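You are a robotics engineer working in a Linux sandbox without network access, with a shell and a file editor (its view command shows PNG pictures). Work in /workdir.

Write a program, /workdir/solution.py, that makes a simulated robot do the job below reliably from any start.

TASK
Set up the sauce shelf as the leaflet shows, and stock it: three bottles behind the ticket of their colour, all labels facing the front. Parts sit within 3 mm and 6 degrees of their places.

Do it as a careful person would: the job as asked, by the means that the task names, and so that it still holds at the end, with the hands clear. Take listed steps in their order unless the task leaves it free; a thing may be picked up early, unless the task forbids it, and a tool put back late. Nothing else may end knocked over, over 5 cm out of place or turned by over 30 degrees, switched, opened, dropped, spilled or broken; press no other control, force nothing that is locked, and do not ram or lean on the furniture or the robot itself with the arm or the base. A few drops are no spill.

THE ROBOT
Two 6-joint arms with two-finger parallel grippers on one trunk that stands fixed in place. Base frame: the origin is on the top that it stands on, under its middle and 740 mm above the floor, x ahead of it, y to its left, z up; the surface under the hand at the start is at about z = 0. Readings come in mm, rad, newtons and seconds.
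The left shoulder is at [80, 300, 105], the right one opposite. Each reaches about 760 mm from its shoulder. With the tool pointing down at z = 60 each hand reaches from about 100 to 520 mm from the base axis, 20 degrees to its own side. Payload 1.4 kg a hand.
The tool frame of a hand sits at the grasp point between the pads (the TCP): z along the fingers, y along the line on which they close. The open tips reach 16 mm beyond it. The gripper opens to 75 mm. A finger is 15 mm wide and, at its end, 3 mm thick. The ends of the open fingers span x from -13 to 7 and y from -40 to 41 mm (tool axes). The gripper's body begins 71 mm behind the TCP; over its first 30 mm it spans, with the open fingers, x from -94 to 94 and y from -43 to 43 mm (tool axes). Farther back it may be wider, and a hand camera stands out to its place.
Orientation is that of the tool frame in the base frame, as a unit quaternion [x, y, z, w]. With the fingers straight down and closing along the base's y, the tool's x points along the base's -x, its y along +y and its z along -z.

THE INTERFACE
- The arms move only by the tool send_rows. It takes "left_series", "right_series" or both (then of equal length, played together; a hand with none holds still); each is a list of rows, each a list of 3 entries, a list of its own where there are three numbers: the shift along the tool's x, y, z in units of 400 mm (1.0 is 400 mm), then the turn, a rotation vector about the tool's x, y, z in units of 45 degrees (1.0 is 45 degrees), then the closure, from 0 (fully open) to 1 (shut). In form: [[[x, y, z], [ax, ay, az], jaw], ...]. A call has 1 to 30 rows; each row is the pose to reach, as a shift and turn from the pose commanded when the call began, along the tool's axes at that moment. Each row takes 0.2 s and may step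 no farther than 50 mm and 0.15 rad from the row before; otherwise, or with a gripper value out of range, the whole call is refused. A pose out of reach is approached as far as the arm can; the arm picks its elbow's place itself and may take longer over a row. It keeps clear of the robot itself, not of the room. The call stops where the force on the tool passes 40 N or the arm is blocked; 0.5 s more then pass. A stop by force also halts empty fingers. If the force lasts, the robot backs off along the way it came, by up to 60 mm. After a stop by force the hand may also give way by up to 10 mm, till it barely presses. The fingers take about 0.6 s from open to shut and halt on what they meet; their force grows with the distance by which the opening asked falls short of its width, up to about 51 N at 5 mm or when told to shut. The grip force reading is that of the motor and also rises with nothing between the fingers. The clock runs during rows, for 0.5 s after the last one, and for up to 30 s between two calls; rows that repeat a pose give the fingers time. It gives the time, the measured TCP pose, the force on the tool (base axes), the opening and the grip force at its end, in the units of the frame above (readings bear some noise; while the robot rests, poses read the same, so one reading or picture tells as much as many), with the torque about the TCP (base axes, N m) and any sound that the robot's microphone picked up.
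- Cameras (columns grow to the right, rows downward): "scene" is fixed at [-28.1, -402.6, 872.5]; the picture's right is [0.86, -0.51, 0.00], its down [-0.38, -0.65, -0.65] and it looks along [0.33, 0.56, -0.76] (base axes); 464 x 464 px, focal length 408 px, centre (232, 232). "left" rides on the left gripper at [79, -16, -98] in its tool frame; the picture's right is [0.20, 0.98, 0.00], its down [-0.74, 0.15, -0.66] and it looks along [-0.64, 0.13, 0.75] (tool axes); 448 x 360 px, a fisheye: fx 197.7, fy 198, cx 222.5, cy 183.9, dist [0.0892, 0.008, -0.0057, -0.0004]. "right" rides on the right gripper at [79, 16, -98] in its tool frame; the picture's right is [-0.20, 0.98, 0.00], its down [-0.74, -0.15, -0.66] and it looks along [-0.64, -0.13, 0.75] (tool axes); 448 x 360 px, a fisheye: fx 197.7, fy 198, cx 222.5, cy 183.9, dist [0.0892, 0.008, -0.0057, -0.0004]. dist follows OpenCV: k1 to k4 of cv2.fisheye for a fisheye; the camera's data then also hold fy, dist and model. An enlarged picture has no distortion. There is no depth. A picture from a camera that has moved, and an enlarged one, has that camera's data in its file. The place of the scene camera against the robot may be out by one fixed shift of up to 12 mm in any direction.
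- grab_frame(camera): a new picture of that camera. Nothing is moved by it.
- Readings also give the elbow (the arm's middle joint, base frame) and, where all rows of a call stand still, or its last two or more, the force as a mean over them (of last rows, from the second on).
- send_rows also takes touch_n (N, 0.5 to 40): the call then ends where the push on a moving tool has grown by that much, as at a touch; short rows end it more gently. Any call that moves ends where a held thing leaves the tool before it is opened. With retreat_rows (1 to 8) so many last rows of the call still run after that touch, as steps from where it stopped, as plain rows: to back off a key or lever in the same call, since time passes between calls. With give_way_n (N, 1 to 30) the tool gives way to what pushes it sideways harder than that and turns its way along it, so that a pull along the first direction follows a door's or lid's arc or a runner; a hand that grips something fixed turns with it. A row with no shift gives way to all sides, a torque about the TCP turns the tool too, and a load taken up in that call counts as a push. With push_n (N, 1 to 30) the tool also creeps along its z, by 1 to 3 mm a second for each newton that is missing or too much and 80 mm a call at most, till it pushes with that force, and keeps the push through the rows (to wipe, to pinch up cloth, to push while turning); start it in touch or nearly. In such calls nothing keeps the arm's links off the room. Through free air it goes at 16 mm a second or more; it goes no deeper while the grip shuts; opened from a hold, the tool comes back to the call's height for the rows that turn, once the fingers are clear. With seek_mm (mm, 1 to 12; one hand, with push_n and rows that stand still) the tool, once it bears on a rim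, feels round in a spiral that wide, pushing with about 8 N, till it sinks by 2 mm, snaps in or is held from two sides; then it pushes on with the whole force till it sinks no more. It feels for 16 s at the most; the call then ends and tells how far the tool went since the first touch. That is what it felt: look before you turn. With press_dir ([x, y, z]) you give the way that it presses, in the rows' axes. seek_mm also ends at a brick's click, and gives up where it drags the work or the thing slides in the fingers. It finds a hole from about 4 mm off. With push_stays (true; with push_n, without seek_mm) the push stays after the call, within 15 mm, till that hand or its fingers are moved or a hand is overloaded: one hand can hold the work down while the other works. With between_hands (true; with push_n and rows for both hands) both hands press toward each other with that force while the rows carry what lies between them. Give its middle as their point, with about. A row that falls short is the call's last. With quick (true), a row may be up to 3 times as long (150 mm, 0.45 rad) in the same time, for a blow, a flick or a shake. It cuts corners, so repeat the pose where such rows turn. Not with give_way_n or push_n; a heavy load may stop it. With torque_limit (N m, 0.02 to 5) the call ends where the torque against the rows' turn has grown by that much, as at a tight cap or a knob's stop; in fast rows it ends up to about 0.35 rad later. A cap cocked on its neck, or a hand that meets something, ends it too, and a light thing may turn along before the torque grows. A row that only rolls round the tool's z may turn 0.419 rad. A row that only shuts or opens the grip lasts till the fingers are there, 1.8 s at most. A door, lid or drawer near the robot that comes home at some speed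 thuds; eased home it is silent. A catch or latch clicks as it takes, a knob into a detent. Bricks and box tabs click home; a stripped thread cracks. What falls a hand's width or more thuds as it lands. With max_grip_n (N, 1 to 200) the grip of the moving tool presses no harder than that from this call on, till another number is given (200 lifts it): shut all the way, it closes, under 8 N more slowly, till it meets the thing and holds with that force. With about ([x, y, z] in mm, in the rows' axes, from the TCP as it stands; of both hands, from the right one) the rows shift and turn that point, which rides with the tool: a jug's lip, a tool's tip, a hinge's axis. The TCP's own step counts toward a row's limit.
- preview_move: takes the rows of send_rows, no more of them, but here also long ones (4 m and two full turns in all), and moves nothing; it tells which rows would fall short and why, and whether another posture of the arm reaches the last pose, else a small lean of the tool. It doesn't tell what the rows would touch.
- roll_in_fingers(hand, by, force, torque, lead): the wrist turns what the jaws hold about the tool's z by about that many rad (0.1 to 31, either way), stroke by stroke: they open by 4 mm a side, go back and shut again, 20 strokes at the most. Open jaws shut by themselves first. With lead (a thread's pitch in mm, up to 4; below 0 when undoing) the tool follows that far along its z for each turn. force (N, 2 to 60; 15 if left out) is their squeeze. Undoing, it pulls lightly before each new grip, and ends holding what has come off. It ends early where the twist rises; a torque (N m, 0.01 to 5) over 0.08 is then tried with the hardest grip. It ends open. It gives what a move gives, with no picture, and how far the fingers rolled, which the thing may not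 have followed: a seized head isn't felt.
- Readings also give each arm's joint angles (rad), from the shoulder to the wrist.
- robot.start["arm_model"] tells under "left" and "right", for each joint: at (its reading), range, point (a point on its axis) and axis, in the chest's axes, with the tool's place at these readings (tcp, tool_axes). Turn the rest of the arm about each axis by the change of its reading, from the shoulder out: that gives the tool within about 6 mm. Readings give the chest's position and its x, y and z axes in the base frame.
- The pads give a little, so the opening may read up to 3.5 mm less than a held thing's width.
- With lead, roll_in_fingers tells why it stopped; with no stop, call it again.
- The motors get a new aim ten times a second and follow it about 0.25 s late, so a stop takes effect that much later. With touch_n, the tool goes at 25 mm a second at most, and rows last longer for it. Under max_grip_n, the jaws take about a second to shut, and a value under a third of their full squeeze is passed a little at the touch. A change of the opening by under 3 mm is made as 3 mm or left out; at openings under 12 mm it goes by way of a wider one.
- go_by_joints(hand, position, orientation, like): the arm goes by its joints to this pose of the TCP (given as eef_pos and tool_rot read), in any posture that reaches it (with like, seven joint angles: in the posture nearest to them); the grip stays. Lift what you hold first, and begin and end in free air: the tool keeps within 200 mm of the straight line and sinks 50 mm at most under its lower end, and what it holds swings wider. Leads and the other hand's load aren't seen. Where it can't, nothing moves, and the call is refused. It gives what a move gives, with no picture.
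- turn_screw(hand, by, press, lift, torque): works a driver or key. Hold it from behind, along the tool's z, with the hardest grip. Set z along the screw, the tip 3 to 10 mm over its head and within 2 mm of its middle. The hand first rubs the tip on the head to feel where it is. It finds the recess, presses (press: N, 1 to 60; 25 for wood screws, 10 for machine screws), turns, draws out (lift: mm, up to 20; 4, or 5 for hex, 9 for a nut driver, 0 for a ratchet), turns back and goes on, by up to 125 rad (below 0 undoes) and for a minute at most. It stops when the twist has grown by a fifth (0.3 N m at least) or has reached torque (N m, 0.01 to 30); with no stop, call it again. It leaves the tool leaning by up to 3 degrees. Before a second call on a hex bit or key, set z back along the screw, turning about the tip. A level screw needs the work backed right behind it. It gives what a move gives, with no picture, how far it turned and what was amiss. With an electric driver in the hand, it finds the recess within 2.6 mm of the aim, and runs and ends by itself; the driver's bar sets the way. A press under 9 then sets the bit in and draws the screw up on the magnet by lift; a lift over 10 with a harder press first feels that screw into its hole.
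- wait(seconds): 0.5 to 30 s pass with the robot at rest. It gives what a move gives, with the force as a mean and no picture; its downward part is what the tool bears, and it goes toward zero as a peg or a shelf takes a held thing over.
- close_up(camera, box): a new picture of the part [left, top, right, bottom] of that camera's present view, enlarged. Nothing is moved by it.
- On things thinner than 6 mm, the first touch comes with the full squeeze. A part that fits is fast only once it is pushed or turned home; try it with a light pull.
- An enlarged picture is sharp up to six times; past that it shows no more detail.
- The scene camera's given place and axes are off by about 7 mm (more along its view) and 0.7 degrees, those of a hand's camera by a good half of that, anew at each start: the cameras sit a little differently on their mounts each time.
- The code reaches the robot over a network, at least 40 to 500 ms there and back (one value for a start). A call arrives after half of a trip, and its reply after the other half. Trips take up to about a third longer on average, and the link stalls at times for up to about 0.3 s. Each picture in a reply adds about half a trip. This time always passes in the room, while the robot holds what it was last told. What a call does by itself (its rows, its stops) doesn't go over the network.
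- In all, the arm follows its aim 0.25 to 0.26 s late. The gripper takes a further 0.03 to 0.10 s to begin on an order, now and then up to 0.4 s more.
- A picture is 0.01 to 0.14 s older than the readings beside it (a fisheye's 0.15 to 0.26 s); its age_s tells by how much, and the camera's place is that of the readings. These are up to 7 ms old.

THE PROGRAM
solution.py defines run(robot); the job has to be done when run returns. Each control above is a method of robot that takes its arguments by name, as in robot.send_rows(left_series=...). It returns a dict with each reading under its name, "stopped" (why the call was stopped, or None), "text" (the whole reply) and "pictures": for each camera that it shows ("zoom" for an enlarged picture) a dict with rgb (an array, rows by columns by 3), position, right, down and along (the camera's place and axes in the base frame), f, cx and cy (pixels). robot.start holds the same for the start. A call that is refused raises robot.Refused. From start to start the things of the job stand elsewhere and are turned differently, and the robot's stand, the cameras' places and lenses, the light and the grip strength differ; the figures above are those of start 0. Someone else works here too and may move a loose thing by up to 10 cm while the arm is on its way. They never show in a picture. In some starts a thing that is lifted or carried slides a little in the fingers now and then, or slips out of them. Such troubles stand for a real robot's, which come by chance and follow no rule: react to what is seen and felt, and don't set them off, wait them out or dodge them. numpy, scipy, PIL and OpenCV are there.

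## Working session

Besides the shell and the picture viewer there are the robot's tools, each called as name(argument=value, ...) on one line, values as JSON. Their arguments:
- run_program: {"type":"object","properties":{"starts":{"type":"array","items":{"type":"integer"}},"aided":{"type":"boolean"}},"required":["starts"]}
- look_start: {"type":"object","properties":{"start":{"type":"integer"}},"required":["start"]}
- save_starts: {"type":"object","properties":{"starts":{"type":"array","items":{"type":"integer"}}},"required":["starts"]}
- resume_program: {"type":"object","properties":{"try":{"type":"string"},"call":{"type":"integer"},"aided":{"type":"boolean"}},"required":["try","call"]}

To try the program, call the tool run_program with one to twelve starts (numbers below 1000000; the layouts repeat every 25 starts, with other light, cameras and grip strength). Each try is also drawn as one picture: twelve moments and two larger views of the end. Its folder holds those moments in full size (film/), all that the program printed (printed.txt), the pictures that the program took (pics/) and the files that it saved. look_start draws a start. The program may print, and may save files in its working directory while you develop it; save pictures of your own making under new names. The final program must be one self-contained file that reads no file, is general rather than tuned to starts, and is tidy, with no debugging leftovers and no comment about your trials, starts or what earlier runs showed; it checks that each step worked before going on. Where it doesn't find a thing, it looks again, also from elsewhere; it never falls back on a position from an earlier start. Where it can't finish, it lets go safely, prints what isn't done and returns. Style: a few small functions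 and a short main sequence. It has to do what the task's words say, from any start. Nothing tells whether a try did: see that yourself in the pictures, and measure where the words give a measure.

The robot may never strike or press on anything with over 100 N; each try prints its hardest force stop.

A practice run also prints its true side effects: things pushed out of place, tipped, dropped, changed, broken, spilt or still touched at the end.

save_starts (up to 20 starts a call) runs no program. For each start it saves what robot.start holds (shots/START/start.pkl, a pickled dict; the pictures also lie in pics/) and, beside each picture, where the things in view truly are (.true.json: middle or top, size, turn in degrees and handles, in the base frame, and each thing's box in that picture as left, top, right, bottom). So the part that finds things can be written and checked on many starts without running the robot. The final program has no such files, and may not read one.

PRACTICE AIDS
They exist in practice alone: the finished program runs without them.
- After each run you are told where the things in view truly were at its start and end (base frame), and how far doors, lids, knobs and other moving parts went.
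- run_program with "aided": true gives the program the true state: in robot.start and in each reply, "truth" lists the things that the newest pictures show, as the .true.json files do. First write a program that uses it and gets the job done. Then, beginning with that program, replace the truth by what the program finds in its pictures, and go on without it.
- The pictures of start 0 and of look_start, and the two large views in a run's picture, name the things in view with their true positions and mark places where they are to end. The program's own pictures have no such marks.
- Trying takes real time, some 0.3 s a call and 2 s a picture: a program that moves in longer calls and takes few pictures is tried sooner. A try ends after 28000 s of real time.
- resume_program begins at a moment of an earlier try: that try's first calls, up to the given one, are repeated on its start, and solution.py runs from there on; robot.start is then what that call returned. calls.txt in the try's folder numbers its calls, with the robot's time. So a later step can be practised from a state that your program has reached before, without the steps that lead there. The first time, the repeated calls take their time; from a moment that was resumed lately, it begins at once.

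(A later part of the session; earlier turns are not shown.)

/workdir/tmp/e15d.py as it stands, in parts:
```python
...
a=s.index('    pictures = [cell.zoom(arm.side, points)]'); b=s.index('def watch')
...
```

run_program(starts=[300,301,302,303,304,305,306,307,308,309,310,311], aided=false)

```text
start 300: the program ran to its end; ended at 1898 s after 980 calls; force stops 0; side effects: none; picture: runs/033_start300/film.png
truly, at the start (base frame, mm): shelf deck middle [288.0, 204.0, 18.0], turned -94.0 degrees; lane divider middle [387.0, 381.0, 48.0], turned 7.0 degrees; lane divider middle [382.0, 414.0, 48.0], turned 7.0 degrees; lane divider middle [378.0, 448.0, 48.0], turned 7.0 degrees; lane divider middle [373.0, 482.0, 48.0], turned 7.0 degrees; front fence middle [369.0, 516.0, 45.0], turned 7.0 degrees; back board middle [358.0, 601.0, 94.0], turned 7.0 degrees; header sign middle [364.0, 557.0, 30.0], turned 7.0 degrees; price ticket middle [186.0, -116.0, 30.0], turned -60.0 degrees; mild sauce bottle middle [305.0, -75.0, 59.0], turned -55.0 degrees; mild sauce bottle middle [452.0, 94.0, 59.0], turned -144.0 degrees; mild sauce bottle middle [607.0, -103.0, 59.0], turned -105.0 degrees; price ticket middle [108.0, 19.0, 30.0], turned -60.0 degrees; medium sauce bottle middle [305.0, -174.0, 59.0], turned -146.0 degrees; medium sauce bottle middle [392.0, -12.0, 59.0], turned -13.0 degrees; medium sauce bottle middle [469.0, 7.0, 59.0], turned -160.0 degrees
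truly, at the end (base frame, mm): shelf deck middle [288.0, 204.0, 18.0], turned -94.0 degrees; lane divider middle [302.0, 299.0, 53.0], turned -4.0 degrees; lane divider middle [298.0, 235.0, 53.0], turned -4.0 degrees; lane divider middle [293.0, 171.0, 53.0], turned -4.0 degrees; lane divider middle [289.0, 107.0, 53.0], turned -4.0 degrees; front fence middle [214.0, 208.0, 50.0], turned -94.0 degrees; back board middle [377.0, 198.0, 99.0], turned -94.0 degrees; header sign middle [376.0, 198.0, 197.0], turned -94.0 degrees; price ticket middle [199.0, 274.0, 47.0], turned -94.0 degrees; mild sauce bottle middle [350.0, 263.0, 95.0], turned -93.0 degrees; mild sauce bottle middle [299.0, 267.0, 95.0], turned -93.0 degrees; mild sauce bottle middle [248.0, 271.0, 95.0], turned -95.0 degrees; price ticket middle [195.0, 210.0, 47.0], turned -95.0 degrees; medium sauce bottle middle [347.0, 201.0, 95.0], turned -93.0 degrees; medium sauce bottle middle [243.0, 206.0, 95.0], turned -94.0 degrees; medium sauce bottle middle [296.0, 203.0, 95.0], turned -93.0 degrees
The shelf is set up and stocked.

start 301: the program ran to its end; ended at 1779 s after 927 calls; force stops 0; side effects: none; picture: runs/033_start301/film.png
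truly, at the start (base frame, mm): shelf deck middle [286.0, 188.0, 18.0], turned -80.0 degrees; lane divider middle [315.0, 391.0, 48.0], turned -7.0 degrees; lane divider middle [319.0, 424.0, 48.0], turned -7.0 degrees; lane divider middle [323.0, 458.0, 48.0], turned -7.0 degrees; lane divider middle [327.0, 492.0, 48.0], turned -7.0 degrees; front fence middle [331.0, 527.0, 45.0], turned -7.0 degrees; back board middle [342.0, 611.0, 94.0], turned -7.0 degrees; header sign middle [336.0, 567.0, 30.0], turned -7.0 degrees; price ticket middle [164.0, -159.0, 30.0], turned -111.0 degrees; mild sauce bottle middle [305.0, -75.0, 59.0], turned -55.0 degrees; mild sauce bottle middle [387.0, 7.0, 59.0], turned -140.0 degrees; mild sauce bottle middle [571.0, -140.0, 59.0], turned -47.0 degrees; price ticket middle [221.0, -13.0, 30.0], turned -111.0 degrees; medium sauce bottle middle [296.0, -164.0, 59.0], turned -116.0 degrees; medium sauce bottle middle [387.0, -75.0, 59.0], turned -30.0 degrees; medium sauce bottle middle [469.0, 7.0, 59.0], turned -160.0 degrees
truly, at the end (base frame, mm): shelf deck middle [286.0, 188.0, 18.0], turned -80.0 degrees; lane divider middle [277.0, 284.0, 53.0], turned 10.0 degrees; lane divider middle [288.0, 221.0, 53.0], turned 10.0 degrees; lane divider middle [299.0, 158.0, 53.0], turned 10.0 degrees; lane divider middle [310.0, 94.0, 53.0], turned 10.0 degrees; front fence middle [214.0, 175.0, 50.0], turned -80.0 degrees; back board middle [374.0, 203.0, 99.0], turned -80.0 degrees; header sign middle [374.0, 203.0, 197.0], turned -80.0 degrees; price ticket middle [184.0, 236.0, 47.0], turned -80.0 degrees; mild sauce bottle middle [281.0, 253.0, 95.0], turned -80.0 degrees; mild sauce bottle middle [334.0, 261.0, 95.0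], turned -80.0 degrees; mild sauce bottle middle [230.0, 244.0, 95.0], turned -80.0 degrees; price ticket middle [195.0, 172.0, 47.0], turned -80.0 degrees; medium sauce bottle middle [344.0, 199.0, 95.0], turned -79.0 degrees; medium sauce bottle middle [293.0, 189.0, 95.0], turned -81.0 degrees; medium sauce bottle middle [242.0, 181.0, 95.0], turned -78.0 degrees
The shelf is set up and stocked.

start 302: the program ran to its end; ended at 1788 s after 981 calls; force stops 0; side effects: none; picture: runs/033_start302/film.png
truly, at the start (base frame, mm): shelf deck middle [375.0, 187.0, 18.0], turned -88.0 degrees; lane divider middle [307.0, 386.0, 48.0], turned 21.0 degrees; lane divider middle [294.0, 418.0, 48.0], turned 21.0 degrees; lane divider middle [282.0, 449.0, 48.0], turned 21.0 degrees; lane divider middle [269.0, 481.0, 48.0], turned 21.0 degrees; front fence middle [257.0, 513.0, 45.0], turned 21.0 degrees; back board middle [226.0, 593.0, 94.0], turned 21.0 degrees; header sign middle [242.0, 552.0, 30.0], turned 21.0 degrees; price ticket middle [232.0, -153.0, 30.0], turned -90.0 degrees; mild sauce bottle middle [305.0, -75.0, 59.0], turned -55.0 degrees; mild sauce bottle middle [387.0, 7.0, 59.0], turned -140.0 degrees; mild sauce bottle middle [590.0, -37.0, 59.0], turned -76.0 degrees; price ticket middle [232.0, 3.0, 30.0], turned -90.0 degrees; medium sauce bottle middle [172.0, -95.0, 59.0], turned -93.0 degrees; medium sauce bottle middle [387.0, -75.0, 59.0], turned -30.0 degrees; medium sauce bottle middle [473.0, 10.0, 59.0], turned -160.0 degrees
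truly, at the end (base frame, mm): shelf deck middle [375.0, 187.0, 18.0], turned -88.0 degrees; lane divider middle [380.0, 282.0, 53.0], turned 2.0 degrees; lane divider middle [382.0, 218.0, 53.0], turned 2.0 degrees; lane divider middle [384.0, 155.0, 53.0], turned 2.0 degrees; lane divider middle [386.0, 91.0, 53.0], turned 2.0 degrees; front fence middle [302.0, 184.0, 50.0], turned -88.0 degrees; back board middle [465.0, 189.0, 99.0], turned -88.0 degrees; header sign middle [463.0, 188.0, 197.0], turned -88.0 degrees; price ticket middle [281.0, 247.0, 47.0], turned -88.0 degrees; mild sauce bottle middle [381.0, 249.0, 95.0], turned -90.0 degrees; mild sauce bottle middle [433.0, 252.0, 95.0], turned -88.0 degrees; mild sauce bottle middle [329.0, 248.0, 95.0], turned -89.0 degrees; price ticket middle [283.0, 183.0, 47.0], turned 92.0 degrees; medium sauce bottle middle [383.0, 186.0, 95.0], turned -87.0 degrees; medium sauce bottle middle [435.0, 187.0, 95.0], turned -88.0 degrees; medium sauce bottle middle [330.0, 184.0, 95.0], turned -87.0 degrees
The shelf is set up and stocked.

start 303: the program ran to its end; ended at 2310 s after 1047 calls; force stops 0; side effects: none; picture: runs/033_start303/film.png
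truly, at the start (base frame, mm): shelf deck middle [377.0, 269.0, 18.0], turned -175.0 degrees; lane divider middle [283.0, 475.0, 48.0], turned 29.0 degrees; lane divider middle [266.0, 505.0, 48.0], turned 29.0 degrees; lane divider middle [250.0, 535.0, 48.0], turned 29.0 degrees; lane divider middle [234.0, 565.0, 48.0], turned 29.0 degrees; front fence middle [217.0, 595.0, 45.0], turned 29.0 degrees; back board middle [176.0, 670.0, 94.0], turned 29.0 degrees; header sign middle [197.0, 631.0, 30.0], turned 29.0 degrees; price ticket middle [219.0, -92.0, 30.0], turned -92.0 degrees; mild sauce bottle middle [305.0, 25.0, 59.0], turned -55.0 degrees; mild sauce bottle middle [387.0, 107.0, 59.0], turned -140.0 degrees; mild sauce bottle middle [462.0, -76.0, 59.0], turned -80.0 degrees; price ticket middle [225.0, 64.0, 30.0], turned -92.0 degrees; medium sauce bottle middle [297.0, -57.0, 59.0], turned -99.0 degrees; medium sauce bottle middle [387.0, 25.0, 59.0], turned -30.0 degrees; medium sauce bottle middle [469.0, 107.0, 59.0], turned -160.0 degrees
truly, at the end (base frame, mm): shelf deck middle [377.0, 269.0, 18.0], turned -175.0 degrees; lane divider middle [346.0, 259.0, 53.0], turned -86.0 degrees; lane divider middle [409.0, 264.0, 53.0], turned -85.0 degrees; lane divider middle [282.0, 254.0, 53.0], turned -86.0 degrees; lane divider middle [473.0, 269.0, 53.0], turned -85.0 degrees; front fence middle [371.0, 342.0, 50.0], turned 5.0 degrees; back board middle [385.0, 180.0, 99.0], turned 5.0 degrees; header sign middle [385.0, 180.0, 197.0], turned -175.0 degrees; price ticket middle [434.0, 366.0, 47.0], turned -175.0 degrees; mild sauce bottle middle [436.0, 319.0, 95.0], turned -175.0 degrees; mild sauce bottle middle [441.0, 265.0, 95.0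], turned -176.0 degrees; mild sauce bottle middle [445.0, 215.0, 95.0], turned -176.0 degrees; price ticket middle [369.0, 361.0, 47.0], turned -175.0 degrees; medium sauce bottle middle [381.0, 209.0, 95.0], turned -177.0 degrees; medium sauce bottle middle [373.0, 311.0, 95.0], turned -174.0 degrees; medium sauce bottle middle [378.0, 262.0, 95.0], turned -175.0 degrees
The shelf is set up and stocked.

start 304: the program ran to its end; ended at 1816 s after 957 calls; force stops 0; side effects: none; picture: runs/033_start304/film.png
truly, at the start (base frame, mm): shelf deck middle [355.0, 199.0, 18.0], turned -80.0 degrees; lane divider middle [349.0, 372.0, 48.0], turned 6.0 degrees; lane divider middle [345.0, 406.0, 48.0], turned 6.0 degrees; lane divider middle [341.0, 440.0, 48.0], turned 6.0 degrees; lane divider middle [338.0, 473.0, 48.0], turned 6.0 degrees; front fence middle [334.0, 508.0, 45.0], turned 6.0 degrees; back board middle [325.0, 593.0, 94.0], turned 6.0 degrees; header sign middle [329.0, 549.0, 30.0], turned 6.0 degrees; price ticket middle [122.0, -48.0, 30.0], turned -96.0 degrees; mild sauce bottle middle [305.0, -75.0, 59.0], turned -55.0 degrees; mild sauce bottle middle [387.0, 7.0, 59.0], turned -140.0 degrees; mild sauce bottle middle [566.0, -130.0, 59.0], turned -59.0 degrees; price ticket middle [138.0, 107.0, 30.0], turned -96.0 degrees; medium sauce bottle middle [306.0, -170.0, 59.0], turned -120.0 degrees; medium sauce bottle middle [387.0, -75.0, 59.0], turned -30.0 degrees; medium sauce bottle middle [473.0, 15.0, 59.0], turned -174.0 degrees
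truly, at the end (base frame, mm): shelf deck middle [355.0, 199.0, 18.0], turned -80.0 degrees; lane divider middle [346.0, 294.0, 53.0], turned 10.0 degrees; lane divider middle [357.0, 232.0, 53.0], turned 10.0 degrees; lane divider middle [368.0, 168.0, 53.0], turned 10.0 degrees; lane divider middle [379.0, 105.0, 53.0], turned 10.0 degrees; front fence middle [283.0, 186.0, 50.0], turned -80.0 degrees; back board middle [443.0, 214.0, 99.0], turned -80.0 degrees; header sign middle [443.0, 214.0, 197.0], turned -80.0 degrees; price ticket middle [253.0, 246.0, 47.0], turned -80.0 degrees; mild sauce bottle middle [351.0, 263.0, 95.0], turned -79.0 degrees; mild sauce bottle middle [404.0, 271.0, 95.0], turned -81.0 degrees; mild sauce bottle middle [301.0, 255.0, 95.0], turned -80.0 degrees; price ticket middle [264.0, 183.0, 47.0], turned -81.0 degrees; medium sauce bottle middle [415.0, 212.0, 95.0], turned -83.0 degrees; medium sauce bottle middle [312.0, 191.0, 95.0], turned -79.0 degrees; medium sauce bottle middle [362.0, 201.0, 95.0], turned -81.0 degrees
Setback: the yellow bottle is out of reach
Setback: the yellow bottle is out of reach
The shelf is set up and stocked.

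start 305: the program ran to its end; ended at 2543 s after 1178 calls; force stops 0; side effects: none; picture: runs/033_start305/film.png
truly, at the start (base frame, mm): shelf deck middle [383.0, 190.0, 18.0], turned 75.0 degrees; lane divider middle [229.0, 372.0, 48.0], turned 6.0 degrees; lane divider middle [225.0, 405.0, 48.0], turned 6.0 degrees; lane divider middle [222.0, 439.0, 48.0], turned 6.0 degrees; lane divider middle [219.0, 473.0, 48.0], turned 6.0 degrees; front fence middle [215.0, 508.0, 45.0], turned 6.0 degrees; back board middle [207.0, 593.0, 94.0], turned 6.0 degrees; header sign middle [211.0, 549.0, 30.0], turned 6.0 degrees; mild sauce bottle middle [305.0, -75.0, 59.0], turned -55.0 degrees; mild sauce bottle middle [387.0, 7.0, 59.0], turned -140.0 degrees; mild sauce bottle middle [511.0, -164.0, 59.0], turned -48.0 degrees; medium sauce bottle middle [307.0, -190.0, 59.0], turned 0.0 degrees; medium sauce bottle middle [387.0, -75.0, 59.0], turned -30.0 degrees; medium sauce bottle middle [469.0, 7.0, 59.0], turned -160.0 degrees; hot sauce bottle middle [305.0, 7.0, 59.0], turned -45.0 degrees; hot sauce bottle middle [426.0, -191.0, 59.0], turned -87.0 degrees
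truly, at the end (base frame, mm): shelf deck middle [383.0, 190.0, 18.0], turned 75.0 degrees; lane divider middle [351.0, 99.0, 53.0], turned -15.0 degrees; lane divider middle [401.0, 285.0, 53.0], turned -15.0 degrees; front fence middle [454.0, 171.0, 50.0], turned -105.0 degrees; back board middle [297.0, 214.0, 99.0], turned -105.0 degrees; header sign middle [297.0, 213.0, 197.0], turned 75.0 degrees; price ticket middle [455.0, 104.0, 47.0], turned 75.0 degrees; mild sauce bottle middle [308.0, 144.0, 95.0], turned 75.0 degrees; mild sauce bottle middle [408.0, 117.0, 95.0], turned 75.0 degrees; mild sauce bottle middle [358.0, 131.0, 95.0], turned 74.0 degrees; price ticket middle [473.0, 165.0, 47.0], turned 75.0 degrees; medium sauce bottle middle [375.0, 193.0, 95.0], turned 75.0 degrees; medium sauce bottle middle [325.0, 206.0, 95.0], turned 76.0 degrees; medium sauce bottle middle [425.0, 178.0, 95.0], turned 75.0 degrees; price ticket middle [489.0, 227.0, 47.0], turned 75.0 degrees; hot sauce bottle middle [342.0, 267.0, 95.0], turned 73.0 degrees
Setback: the right arm stopped short (out of reach)
Setback: the right arm stopped short (out of reach)
The shelf is set up and stocked.

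start 306: the program ran to its end; ended at 2120 s after 1094 calls; force stops 0; side effects: none; picture: runs/033_start306/film.png
truly, at the start (base frame, mm): shelf deck middle [309.0, 206.0, 18.0], turned -173.0 degrees; lane divider middle [365.0, 355.0, 48.0], turned -1.0 degrees; lane divider middle [365.0, 389.0, 48.0], turned -1.0 degrees; lane divider middle [366.0, 423.0, 48.0], turned -1.0 degrees; lane divider middle [367.0, 457.0, 48.0], turned -1.0 degrees; front fence middle [367.0, 492.0, 45.0], turned -1.0 degrees; back board middle [369.0, 577.0, 94.0], turned -1.0 degrees; header sign middle [368.0, 533.0, 30.0], turned -1.0 degrees; price ticket middle [174.0, -151.0, 30.0], turned -82.0 degrees; mild sauce bottle middle [387.0, 7.0, 59.0], turned -140.0 degrees; mild sauce bottle middle [567.0, -120.0, 59.0], turned -97.0 degrees; price ticket middle [152.0, 3.0, 30.0], turned -82.0 degrees; medium sauce bottle middle [311.0, -162.0, 59.0], turned -102.0 degrees; medium sauce bottle middle [387.0, -75.0, 59.0], turned -30.0 degrees; medium sauce bottle middle [469.0, 7.0, 59.0], turned -160.0 degrees; price ticket middle [163.0, -74.0, 30.0], turned -82.0 degrees
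truly, at the end (base frame, mm): shelf deck middle [309.0, 206.0, 18.0], turned -173.0 degrees; lane divider middle [342.0, 203.0, 53.0], turned -82.0 degrees; lane divider middle [279.0, 194.0, 53.0], turned -83.0 degrees; lane divider middle [215.0, 186.0, 53.0], turned -83.0 degrees; front fence middle [300.0, 278.0, 50.0], turned 7.0 degrees; back board middle [321.0, 117.0, 99.0], turned 7.0 degrees; header sign middle [321.0, 117.0, 197.0], turned -172.0 degrees; mild sauce bottle middle [374.0, 205.0, 95.0], turned -173.0 degrees; mild sauce bottle middle [382.0, 155.0, 95.0], turned -175.0 degrees; mild sauce bottle middle [367.0, 259.0, 95.0], turned -173.0 degrees; medium sauce bottle middle [318.0, 147.0, 95.0], turned -172.0 degrees; medium sauce bottle middle [304.0, 250.0, 95.0], turned -172.0 degrees; medium sauce bottle middle [309.0, 199.0, 95.0], turned -172.0 degrees; price ticket middle [234.0, 289.0, 47.0], turned -173.0 degrees; hot sauce bottle middle [253.0, 138.0, 95.0], turned -173.0 degrees; hot sauce bottle middle [248.0, 190.0, 95.0], turned -173.0 degrees
The shelf is set up and stocked.

start 307: the program ran to its end; ended at 2059 s after 1078 calls; force stops 0; side effects: none; picture: runs/033_start307/film.png
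truly, at the start (base frame, mm): shelf deck middle [358.0, 380.0, 18.0], turned -90.0 degrees; lane divider middle [229.0, 532.0, 48.0], turned 5.0 degrees; lane divider middle [226.0, 566.0, 48.0], turned 5.0 degrees; lane divider middle [224.0, 600.0, 48.0], turned 5.0 degrees; lane divider middle [221.0, 634.0, 48.0], turned 5.0 degrees; front fence middle [218.0, 669.0, 45.0], turned 5.0 degrees; back board middle [211.0, 754.0, 94.0], turned 5.0 degrees; header sign middle [215.0, 710.0, 30.0], turned 5.0 degrees; price ticket middle [111.0, 64.0, 30.0], turned -98.0 degrees; mild sauce bottle middle [305.0, 118.0, 59.0], turned -59.0 degrees; mild sauce bottle middle [387.0, 207.0, 59.0], turned -140.0 degrees; mild sauce bottle middle [472.0, 20.0, 59.0], turned -77.0 degrees; price ticket middle [132.0, 219.0, 30.0], turned -98.0 degrees; medium sauce bottle middle [306.0, 14.0, 59.0], turned -101.0 degrees; medium sauce bottle middle [390.0, 126.0, 59.0], turned -25.0 degrees; medium sauce bottle middle [486.0, 201.0, 59.0], turned -168.0 degrees
truly, at the end (base frame, mm): shelf deck middle [358.0, 380.0, 18.0], turned -90.0 degrees; lane divider middle [365.0, 476.0, 53.0], turned 0.0 degrees; lane divider middle [365.0, 411.0, 53.0], turned 0.0 degrees; lane divider middle [366.0, 347.0, 53.0], turned 0.0 degrees; lane divider middle [366.0, 283.0, 53.0], turned 0.0 degrees; front fence middle [284.0, 380.0, 50.0], turned 90.0 degrees; back board middle [447.0, 380.0, 99.0], turned 90.0 degrees; header sign middle [447.0, 379.0, 197.0], turned -90.0 degrees; price ticket middle [265.0, 444.0, 47.0], turned -90.0 degrees; mild sauce bottle middle [367.0, 443.0, 95.0], turned -90.0 degrees; mild sauce bottle middle [418.0, 443.0, 95.0], turned -89.0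 degrees; mild sauce bottle middle [312.0, 444.0, 95.0], turned -91.0 degrees; price ticket middle [265.0, 380.0, 47.0], turned -90.0 degrees; medium sauce bottle middle [417.0, 378.0, 95.0], turned -88.0 degrees; medium sauce bottle middle [313.0, 379.0, 95.0], turned -89.0 degrees; medium sauce bottle middle [365.0, 379.0, 95.0], turned -89.0 degrees
The shelf is set up and stocked.

start 308: the program ran to its end; ended at 2147 s after 1109 calls; force stops 0; side effects: none; picture: runs/033_start308/film.png
truly, at the start (base frame, mm): shelf deck middle [359.0, 197.0, 18.0], turned -100.0 degrees; lane divider middle [303.0, 393.0, 48.0], turned -4.0 degrees; lane divider middle [305.0, 427.0, 48.0], turned -4.0 degrees; lane divider middle [307.0, 461.0, 48.0], turned -4.0 degrees; lane divider middle [309.0, 495.0, 48.0], turned -4.0 degrees; front fence middle [311.0, 530.0, 45.0], turned -4.0 degrees; back board middle [316.0, 615.0, 94.0], turned -4.0 degrees; header sign middle [314.0, 571.0, 30.0], turned -4.0 degrees; price ticket middle [169.0, -110.0, 30.0], turned -103.0 degrees; mild sauce bottle middle [305.0, -76.0, 59.0], turned -63.0 degrees; mild sauce bottle middle [387.0, 7.0, 59.0], turned -140.0 degrees; mild sauce bottle middle [515.0, -178.0, 59.0], turned -52.0 degrees; price ticket middle [203.0, 42.0, 30.0], turned -103.0 degrees; medium sauce bottle middle [298.0, -173.0, 59.0], turned -112.0 degrees; medium sauce bottle middle [387.0, -75.0, 59.0], turned -30.0 degrees; medium sauce bottle middle [544.0, 14.0, 59.0], turned -177.0 degrees
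truly, at the end (base frame, mm): shelf deck middle [359.0, 197.0, 18.0], turned -100.0 degrees; lane divider middle [384.0, 290.0, 53.0], turned -10.0 degrees; lane divider middle [373.0, 227.0, 53.0], turned -10.0 degrees; lane divider middle [362.0, 164.0, 53.0], turned -10.0 degrees; lane divider middle [350.0, 101.0, 53.0], turned -10.0 degrees; front fence middle [287.0, 210.0, 50.0], turned -100.0 degrees; back board middle [447.0, 181.0, 99.0], turned -100.0 degrees; header sign middle [447.0, 180.0, 197.0], turned -100.0 degrees; price ticket middle [280.0, 276.0, 47.0], turned -100.0 degrees; mild sauce bottle middle [377.0, 258.0, 95.0], turned -101.0 degrees; mild sauce bottle middle [429.0, 251.0, 95.0], turned -100.0 degrees; mild sauce bottle middle [327.0, 267.0, 95.0], turned -100.0 degrees; price ticket middle [268.0, 213.0, 47.0], turned -100.0 degrees; medium sauce bottle middle [418.0, 187.0, 95.0], turned -100.0 degrees; medium sauce bottle middle [315.0, 204.0, 95.0], turned -100.0 degrees; medium sauce bottle middle [367.0, 197.0, 95.0], turned -101.0 degrees
Setback: a pose is out of the left arm's reach
The shelf is set up and stocked.

start 309: the program ran to its end; ended at 2664 s after 1213 calls; force stops 0; side effects: none; picture: runs/033_start309/film.png
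truly, at the start (base frame, mm): shelf deck middle [295.0, 98.0, 18.0], turned -93.0 degrees; lane divider middle [277.0, 280.0, 48.0], turned -14.0 degrees; lane divider middle [285.0, 313.0, 48.0], turned -14.0 degrees; lane divider middle [293.0, 346.0, 48.0], turned -14.0 degrees; lane divider middle [302.0, 379.0, 48.0], turned -14.0 degrees; front fence middle [310.0, 413.0, 45.0], turned -14.0 degrees; back board middle [331.0, 496.0, 94.0], turned -14.0 degrees; header sign middle [320.0, 453.0, 30.0], turned -14.0 degrees; price ticket middle [113.0, -177.0, 30.0], turned -89.0 degrees; mild sauce bottle middle [305.0, -175.0, 59.0], turned -55.0 degrees; mild sauce bottle middle [387.0, -93.0, 59.0], turned -140.0 degrees; mild sauce bottle middle [522.0, -257.0, 59.0], turned -84.0 degrees; price ticket middle [110.0, -22.0, 30.0], turned -89.0 degrees; medium sauce bottle middle [300.0, -260.0, 59.0], turned -112.0 degrees; medium sauce bottle middle [387.0, -175.0, 59.0], turned -30.0 degrees; medium sauce bottle middle [476.0, -96.0, 59.0], turned -162.0 degrees
truly, at the end (base frame, mm): shelf deck middle [295.0, 98.0, 18.0], turned -93.0 degrees; lane divider middle [308.0, 194.0, 53.0], turned -3.0 degrees; lane divider middle [305.0, 130.0, 53.0], turned -3.0 degrees; lane divider middle [301.0, 66.0, 53.0], turned -3.0 degrees; lane divider middle [298.0, 2.0, 53.0], turned -3.0 degrees; front fence middle [222.0, 102.0, 50.0], turned -93.0 degrees; back board middle [384.0, 94.0, 99.0], turned -93.0 degrees; header sign middle [386.0, 94.0, 197.0], turned -93.0 degrees; price ticket middle [206.0, 166.0, 47.0], turned -93.0 degrees; mild sauce bottle middle [306.0, 162.0, 95.0], turned -93.0 degrees; mild sauce bottle middle [358.0, 159.0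, 95.0], turned -93.0 degrees; mild sauce bottle middle [254.0, 165.0, 95.0], turned -93.0 degrees; price ticket middle [203.0, 103.0, 47.0], turned -93.0 degrees; medium sauce bottle middle [354.0, 95.0, 95.0], turned -92.0 degrees; medium sauce bottle middle [303.0, 97.0, 95.0], turned -91.0 degrees; medium sauce bottle middle [251.0, 100.0, 95.0], turned -92.0 degrees
Setback: the yellow bottle is not where it was
Setback: the right arm stopped short (out of reach)
Setback: the left arm stopped short (stopped in row 11 (left hand): the held thing left the tool; the commanded pose is now the measured one)
Setback: the fingers did not close well on the header
The shelf is set up and stocked.

start 310: the program ran to its end; ended at 2090 s after 1112 calls; force stops 0; side effects: none; picture: runs/033_start310/film.png
truly, at the start (base frame, mm): shelf deck middle [332.0, 192.0, 18.0], turned -102.0 degrees; lane divider middle [256.0, 388.0, 48.0], turned -16.0 degrees; lane divider middle [265.0, 421.0, 48.0], turned -16.0 degrees; lane divider middle [274.0, 454.0, 48.0], turned -16.0 degrees; lane divider middle [284.0, 486.0, 48.0], turned -16.0 degrees; front fence middle [293.0, 520.0, 45.0], turned -16.0 degrees; back board middle [316.0, 602.0, 94.0], turned -16.0 degrees; header sign middle [304.0, 559.0, 30.0], turned -16.0 degrees; price ticket middle [229.0, -171.0, 30.0], turned -87.0 degrees; mild sauce bottle middle [305.0, -75.0, 59.0], turned -55.0 degrees; mild sauce bottle middle [387.0, 7.0, 59.0], turned -140.0 degrees; mild sauce bottle middle [471.0, -174.0, 59.0], turned -67.0 degrees; price ticket middle [220.0, -15.0, 30.0], turned -87.0 degrees; medium sauce bottle middle [301.0, -183.0, 59.0], turned -107.0 degrees;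 medium sauce bottle middle [387.0, -75.0, 59.0], turned -30.0 degrees; medium sauce bottle middle [471.0, 13.0, 59.0], turned -158.0 degrees
truly, at the end (base frame, mm): shelf deck middle [332.0, 192.0, 18.0], turned -102.0 degrees; lane divider middle [360.0, 284.0, 53.0], turned -12.0 degrees; lane divider middle [346.0, 222.0, 53.0], turned -12.0 degrees; lane divider middle [333.0, 159.0, 53.0], turned -12.0 degrees; lane divider middle [320.0, 96.0, 53.0], turned -12.0 degrees; front fence middle [260.0, 208.0, 50.0], turned -102.0 degrees; back board middle [419.0, 173.0, 99.0], turned -102.0 degrees; header sign middle [418.0, 173.0, 197.0], turned -102.0 degrees; price ticket middle [255.0, 274.0, 47.0], turned -102.0 degrees; mild sauce bottle middle [354.0, 253.0, 95.0], turned -102.0 degrees; mild sauce bottle middle [404.0, 241.0, 95.0], turned -102.0 degrees; mild sauce bottle middle [301.0, 265.0, 95.0], turned -103.0 degrees; price ticket middle [241.0, 212.0, 47.0], turned -102.0 degrees; medium sauce bottle middle [391.0, 179.0, 95.0], turned -100.0 degrees; medium sauce bottle middle [289.0, 202.0, 95.0], turned -101.0 degrees; medium sauce bottle middle [340.0, 191.0, 95.0], turned -101.0 degrees
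Setback: the left arm stopped short (out of reach)
Setback: the left arm stopped short (out of reach)
Setback: the left arm stopped short (out of reach)
Setback: no way was found to bring the green ticket to its place
The shelf is set up and stocked.

start 311: the program ran to its end; ended at 2317 s after 1233 calls; force stops 0; side effects: none; picture: runs/033_start311/film.png
truly, at the start (base frame, mm): shelf deck middle [256.0, 90.0, 18.0], turned -89.0 degrees; lane divider middle [268.0, 300.0, 48.0], turned 9.0 degrees; lane divider middle [263.0, 333.0, 48.0], turned 9.0 degrees; lane divider middle [257.0, 367.0, 48.0], turned 9.0 degrees; lane divider middle [252.0, 400.0, 48.0], turned 9.0 degrees; front fence middle [246.0, 435.0, 45.0], turned 9.0 degrees; back board middle [232.0, 519.0, 94.0], turned 9.0 degrees; header sign middle [239.0, 476.0, 30.0], turned 9.0 degrees; price ticket middle [113.0, -152.0, 30.0], turned -91.0 degrees; mild sauce bottle middle [255.0, -175.0, 59.0], turned -55.0 degrees; mild sauce bottle middle [337.0, -93.0, 59.0], turned -140.0 degrees; mild sauce bottle middle [435.0, -263.0, 59.0], turned -108.0 degrees; price ticket middle [115.0, 4.0, 30.0], turned -91.0 degrees; medium sauce bottle middle [250.0, -258.0, 59.0], turned -118.0 degrees; medium sauce bottle middle [337.0, -175.0, 59.0], turned -30.0 degrees; medium sauce bottle middle [426.0, -86.0, 59.0], turned -161.0 degrees
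truly, at the end (base frame, mm): shelf deck middle [256.0, 90.0, 18.0], turned -89.0 degrees; lane divider middle [262.0, 186.0, 53.0], turned 1.0 degrees; lane divider middle [263.0, 122.0, 53.0], turned 1.0 degrees; lane divider middle [264.0, 58.0, 53.0], turned 1.0 degrees; lane divider middle [266.0, -5.0, 53.0], turned 1.0 degrees; front fence middle [183.0, 89.0, 50.0], turned -89.0 degrees; back board middle [346.0, 91.0, 99.0], turned -89.0 degrees; header sign middle [345.0, 91.0, 197.0], turned -89.0 degrees; price ticket middle [163.0, 153.0, 47.0], turned -89.0 degrees; mild sauce bottle middle [210.0, 153.0, 95.0], turned -89.0 degrees; mild sauce bottle middle [315.0, 155.0, 95.0], turned -88.0 degrees; mild sauce bottle middle [264.0, 155.0, 95.0], turned -89.0 degrees; price ticket middle [164.0, 88.0, 47.0], turned -89.0 degrees; medium sauce bottle middle [315.0, 91.0, 95.0], turned -89.0 degrees; medium sauce bottle middle [212.0, 89.0, 95.0], turned -89.0 degrees; medium sauce bottle middle [264.0, 91.0, 95.0], turned -88.0 degrees
Setback: the left arm stopped short (stopped in row 8 (left hand): the held thing left the tool; the commanded pose is now the measured one)
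The shelf is set up and stocked.
```

```bash
cd /workdir; ls runs/033_start302 runs/033_start302/film; ls runs/033_start302/pics | wc -l; cat runs/033_start302/printed.txt | head; sed -n 1,40p tmp/score.py
```

```text
runs/033_start302:
calls.txt
film
film.png
pics
printed.txt
solution.py

runs/033_start302/film:
00_0s.png
01_48s.png
02_126s.png
03_203s.png
04_321s.png
05_624s.png
06_781s.png
07_968s.png
08_1185s.png
09_1406s.png
10_1677s.png
11_1788s.png
728
The shelf is set up and stocked.
"""true final offsets: score.py RUNGLOB..."""
import sys; sys.path.insert(0,'/workdir/tmp')
from log import *
def final(G):
    last=[l for l in G.snaps if l['truth']]
    end=last[-1]['call']; T=list(last[-1]['truth'])
    moved=max([l['call'] for l in G.L if l['kind']=='snap' and any(a['held'] is not None for a in l['state']['arms'].values())])
    for l in last[::-1]:
        if l['call']>moved+3:
            for t in l['truth']:
                if not any(u['name']==t['name'] and norm(np.subtract(u['centre'],t['centre']))<15 for u in T): T.append(t)
    return T
W={'lane divider':[(x,7.5,53,90,180) for x in DIVIDER_X],'front fence':[(0,-73,50,0,180)],'back board':[(0,88.7,99,0,180)],'header sign':[(0,88.7,197,0,360)],'price ticket':[(x,-92.3,47,0,360) for x in(-64,0,64)],
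 **{n+' sauce bottle':[(x,y,95,0,360) for y in (59.5,7.5,-44.5)] for n,x in(('mild',-64),('medium',0),('hot',64))}}
if __name__=='__main__':
  for g in sys.argv[1:]:
    for r in sorted(glob.glob('/workdir/runs/'+g)):
        G=Log(r); T=final(G); d=next(t for t in T if 'deck' in t['name']); D=inv(flat(*d['centre'][:2],rad(d['yaw']))); o=[]; n=0
        for t in T:
            if t['name'] in W:
                p=at(D,t['centre']); w=min(W[t['name']],key=lambda w:norm(p-w[:3])); e=p-w[:3]; a=(t['yaw']-d['yaw']-w[3]+w[4]/2)%w[4]-w[4]/2; n+=1
                if norm(e)>2.5 or abs(a)>3.5: o.append(f"{t['name'].split()[0]}{w[:2]}:{e.round(1).tolist()},{a:.0f}")
        print(r.split('/')[-1],n,' '.join(o))
```

View /workdir/runs/033_start302/film.png

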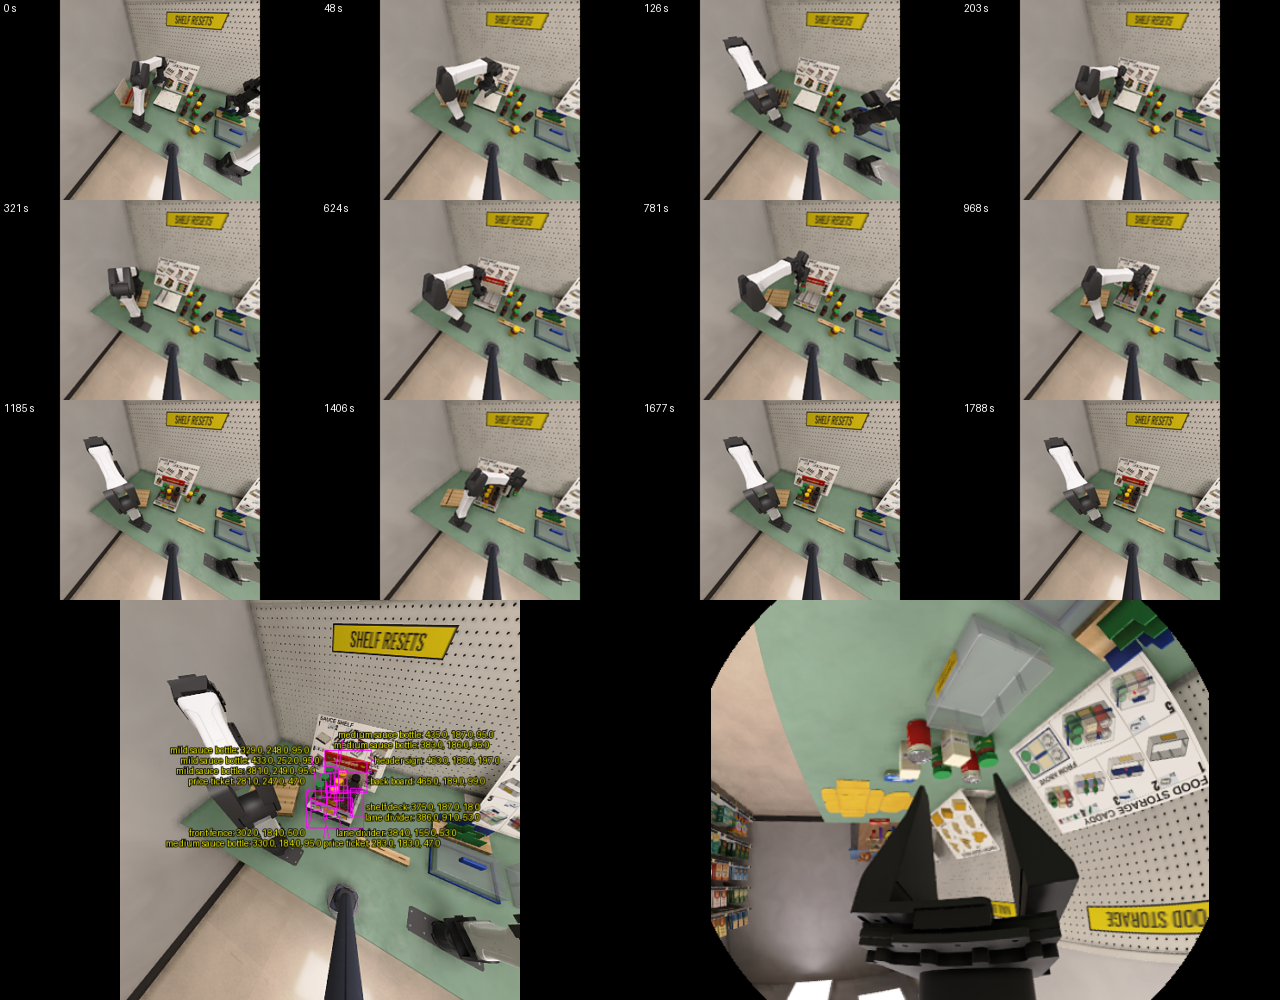

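```bash
cd /workdir; cat > tmp/end033.txt <<'E'
300 288 204 -94|d 302 299 -4|d 298 235 -4|d 293 171 -4|d 289 107 -4|f 214 208 -94|b 377 198 -94|h 376 198 -94|t 199 274 -94|g 350 263 -93|g 299 267 -93|g 248 271 -95|t 195 210 -95|y 347 201 -93|y 243 206 -94|y 296 203 -93
301 286 188 -80|d 277 284 10|d 288 221 10|d 299 158 10|d 310 94 10|f 214 175 -80|b 374 203 -80|h 374 203 -80|t 184 236 -80|g 281 253 -80|g 334 261 -80|g 230 244 -80|t 195 172 -80|y 344 199 -79|y 293 189 -81|y 242 181 -78
302 375 187 -88|d 380 282 2|d 382 218 2|d 384 155 2|d 386 91 2|f 302 184 -88|b 465 189 -88|h 463 188 -88|t 281 247 -88|g 381 249 -90|g 433 252 -88|g 329 248 -89|t 283 183 92|y 383 186 -87|y 435 187 -88|y 330 184 -87
303 377 269 -175|d 346 259 -86|d 409 264 -85|d 282 254 -86|d 473 269 -85|f 371 342 5|b 385 180 5|h 385 180 -175|t 434 366 -175|g 436 319 -175|g 441 265 -176|g 445 215 -176|t 369 361 -175|y 381 209 -177|y 373 311 -174|y 378 262 -175
304 355 199 -80|d 346 294 10|d 357 232 10|d 368 168 10|d 379 105 10|f 283 186 -80|b 443 214 -80|h 443 214 -80|t 253 246 -80|g 351 263 -79|g 404 271 -81|g 301 255 -80|t 264 183 -81|y 415 212 -83|y 312 191 -79|y 362 201 -81
305 383 190 75|d 351 99 -15|d 401 285 -15|f 454 171 -105|b 297 214 -105|h 297 213 75|t 455 104 75|g 308 144 75|g 408 117 75|g 358 131 74|t 473 165 75|y 375 193 75|y 325 206 76|y 425 178 75|t 489 227 75|k 342 267 73
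306 309 206 -173|d 342 203 -82|d 279 194 -83|d 215 186 -83|f 300 278 7|b 321 117 7|h 321 117 -172|g 374 205 -173|g 382 155 -175|g 367 259 -173|y 318 147 -172|y 304 250 -172|y 309 199 -172|t 234 289 -173|k 253 138 -173|k 248 190 -173
307 358 380 -90|d 365 476 0|d 365 411 0|d 366 347 0|d 366 283 0|f 284 380 90|b 447 380 90|h 447 379 -90|t 265 444 -90|g 367 443 -90|g 418 443 -89|g 312 444 -91|t 265 380 -90|y 417 378 -88|y 313 379 -89|y 365 379 -89
308 359 197 -100|d 384 290 -10|d 373 227 -10|d 362 164 -10|d 350 101 -10|f 287 210 -100|b 447 181 -100|h 447 180 -100|t 280 276 -100|g 377 258 -101|g 429 251 -100|g 327 267 -100|t 268 213 -100|y 418 187 -100|y 315 204 -100|y 367 197 -101
309 295 98 -93|d 308 194 -3|d 305 130 -3|d 301 66 -3|d 298 2 -3|f 222 102 -93|b 384 94 -93|h 386 94 -93|t 206 166 -93|g 306 162 -93|g 358 159 -93|g 254 165 -93|t 203 103 -93|y 354 95 -92|y 303 97 -91|y 251 100 -92
310 332 192 -102|d 360 284 -12|d 346 222 -12|d 333 159 -12|d 320 96 -12|f 260 208 -102|b 419 173 -102|h 418 173 -102|t 255 274 -102|g 354 253 -102|g 404 241 -102|g 301 265 -103|t 241 212 -102|y 391 179 -100|y 289 202 -101|y 340 191 -101
311 256 90 -89|d 262 186 1|d 263 122 1|d 264 58 1|d 266 -5 1|f 183 89 -89|b 346 91 -89|h 345 91 -89|t 163 153 -89|g 210 153 -89|g 315 155 -88|g 264 155 -89|t 164 88 -89|y 315 91 -89|y 212 89 -89|y 264 91 -88
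E
cat > tmp/score2.py <<'E'
import sys, numpy as np
R=(59.5,7.5,-44.5)
W={'d':[(x,7.5,90,180) for x in(-96,-32,32,96)],'f':[(0,-73,0,180)],'b':[(0,88.7,0,180)],'h':[(0,88.7,0,360)],'t':[(x,-92.3,0,360) for x in(-64,0,64)],**{n:[(x,y,0,360) for y in R] for n,x in(('g',-64),('y',0),('k',64))}}
for l in open(sys.argv[1]):
    a,*ts=l.strip().split('|'); s,x,y,w=map(float,a.split()); c,n=np.cos(np.radians(w)),np.sin(np.radians(w)); o=[]; worst=0; wa=0
    for t in ts:
        k,*v=t.split(); X,Y,A=map(float,v); p=np.array([c*(X-x)+n*(Y-y),-n*(X-x)+c*(Y-y)])
        g=min(W[k],key=lambda g:np.hypot(*(p-g[:2]))); e=p-g[:2]; da=(A-w-g[2]+g[3]/2)%g[3]-g[3]/2
        worst=max(worst,np.hypot(*e)); wa=max(wa,abs(da))
        if np.hypot(*e)>2.2 or abs(da)>3: o.append(f"{k}{g[:2]}:{e.round(1).tolist()},{da:.0f}")
    print(int(s),f"worst {worst:.1f} mm {wa:.0f} deg",*o)
E
python tmp/score2.py tmp/end033.txt; ls runs/033_start302/pics | tail -24; grep -n "ticket" src/survey.py src/shapes.py src/plan.py | cut -c1-190
```

```text
300 worst 1.9 mm 1 deg
301 worst 1.4 mm 2 deg
302 worst 2.3 mm 180 deg g(-64, 7.5):[2.2, 0.7],-2 t(0, -92.3):[0.8, 0.2],-180
303 worst 2.3 mm 2 deg y(0, -44.5):[0.3, 2.3],1
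304 worst 3.0 mm 3 deg y(0, 59.5):[-2.4, 1.8],-3
305 worst 1.5 mm 2 deg
306 worst 2.2 mm 2 deg g(-64, 59.5):[-2.2, 0.0],-2
307 worst 2.1 mm 2 deg
308 worst 1.7 mm 1 deg
309 worst 2.5 mm 2 deg h(0, 88.7):[-0.8, 2.4],0
310 worst 1.4 mm 2 deg
311 worst 1.8 mm 1 deg
977_left.json
977_left.png
978_zoom.json
978_zoom.png
980_left.json
980_left.png
981_zoom.json
981_zoom.png
985_right.json
985_right.png
986_zoom.json
986_zoom.png
989_scene.json
989_scene.png
990_zoom.json
990_zoom.png
993_left.json
993_left.png
994_left.json
994_left.png
996_left.json
996_left.png
997_left.json
997_left.png
src/survey.py:66:    """Finds the deck, the rack or the ticket holder by its colours, and makes sure by a close look."""
src/survey.py:158:def read_tickets(cell, pictures):
src/survey.py:159:    """Finds out each ticket's colour, and turns its frame so that the print is on its front."""
src/survey.py:166:        zoom, tickets = inspect(cell, pictures[-1], cell.holder), cell.named("ticket")
src/survey.py:167:        names = [colour_at(zoom, ticket, band) for ticket in tickets] if zoom else []
src/survey.py:169:            for ticket, name in zip(tickets, names):
src/survey.py:170:                colours = sample(zoom.balanced(), zoom.see(carry(ticket.T, face)))
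src/survey.py:172:                turned = printed == (at(inv(ticket.T), zoom.T[:3, 3])[1] > 0)
src/survey.py:173:                ticket.shape = TICKETS[name]
src/survey.py:174:                ticket.put(cell.holder, ticket.local @ flat(0, 0, np.pi * turned), SEATED)
src/survey.py:176:    raise Setback("the tickets could not be told apart")
src/survey.py:273:    read_tickets(cell, pictures)
src/shapes.py:93:def ticket(name, colour):
src/shapes.py:94:    return plate(name + " ticket", 24, 3, 34, [0], 12, 12, spots(colour, 1, (-18, -9, 0, 9, 18), [0], [31]), corner=3)
src/shapes.py:155:TICKETS = {name: ticket(name, colour) for name, colour in HUES.items()}
src/shapes.py:156:ANY_TICKET = plate("ticket", 24, 3, 34, [0], 12, 12, spots(WOOD, -0.3, (-15, 0, 15), [0], [28]) + spots(BENCH, -0.3, (-15, 0, 15), [0], [28]), corner=3)
src/plan.py:54:    return by_faces + by_edges * ("ticket" in shape.name)
src/plan.py:100:    aside = {"board": 14, "fence": -10, "ticket": -5, "header": -16}.get(kind(thing), 0) * np.sign(place.local[0, 0])
src/plan.py:211:    """Where a grasp could be changed: the bench for a bottle, a free slot for a ticket, else the air."""
src/plan.py:212:    if kind(thing) == "ticket":
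src/plan.py:215:                if all(norm(at(parent.T, (x, y, z)) - t.T[:3, 3]) > 20 for t in cell.named("ticket") if t is not thing)]
src/plan.py:228:    poses, in_air = np.array([pose_of(place) for place in places]), kind(thing) not in ("bottle", "ticket")
src/plan.py:272:    if kind(thing) not in ("bottle", "ticket"):
```

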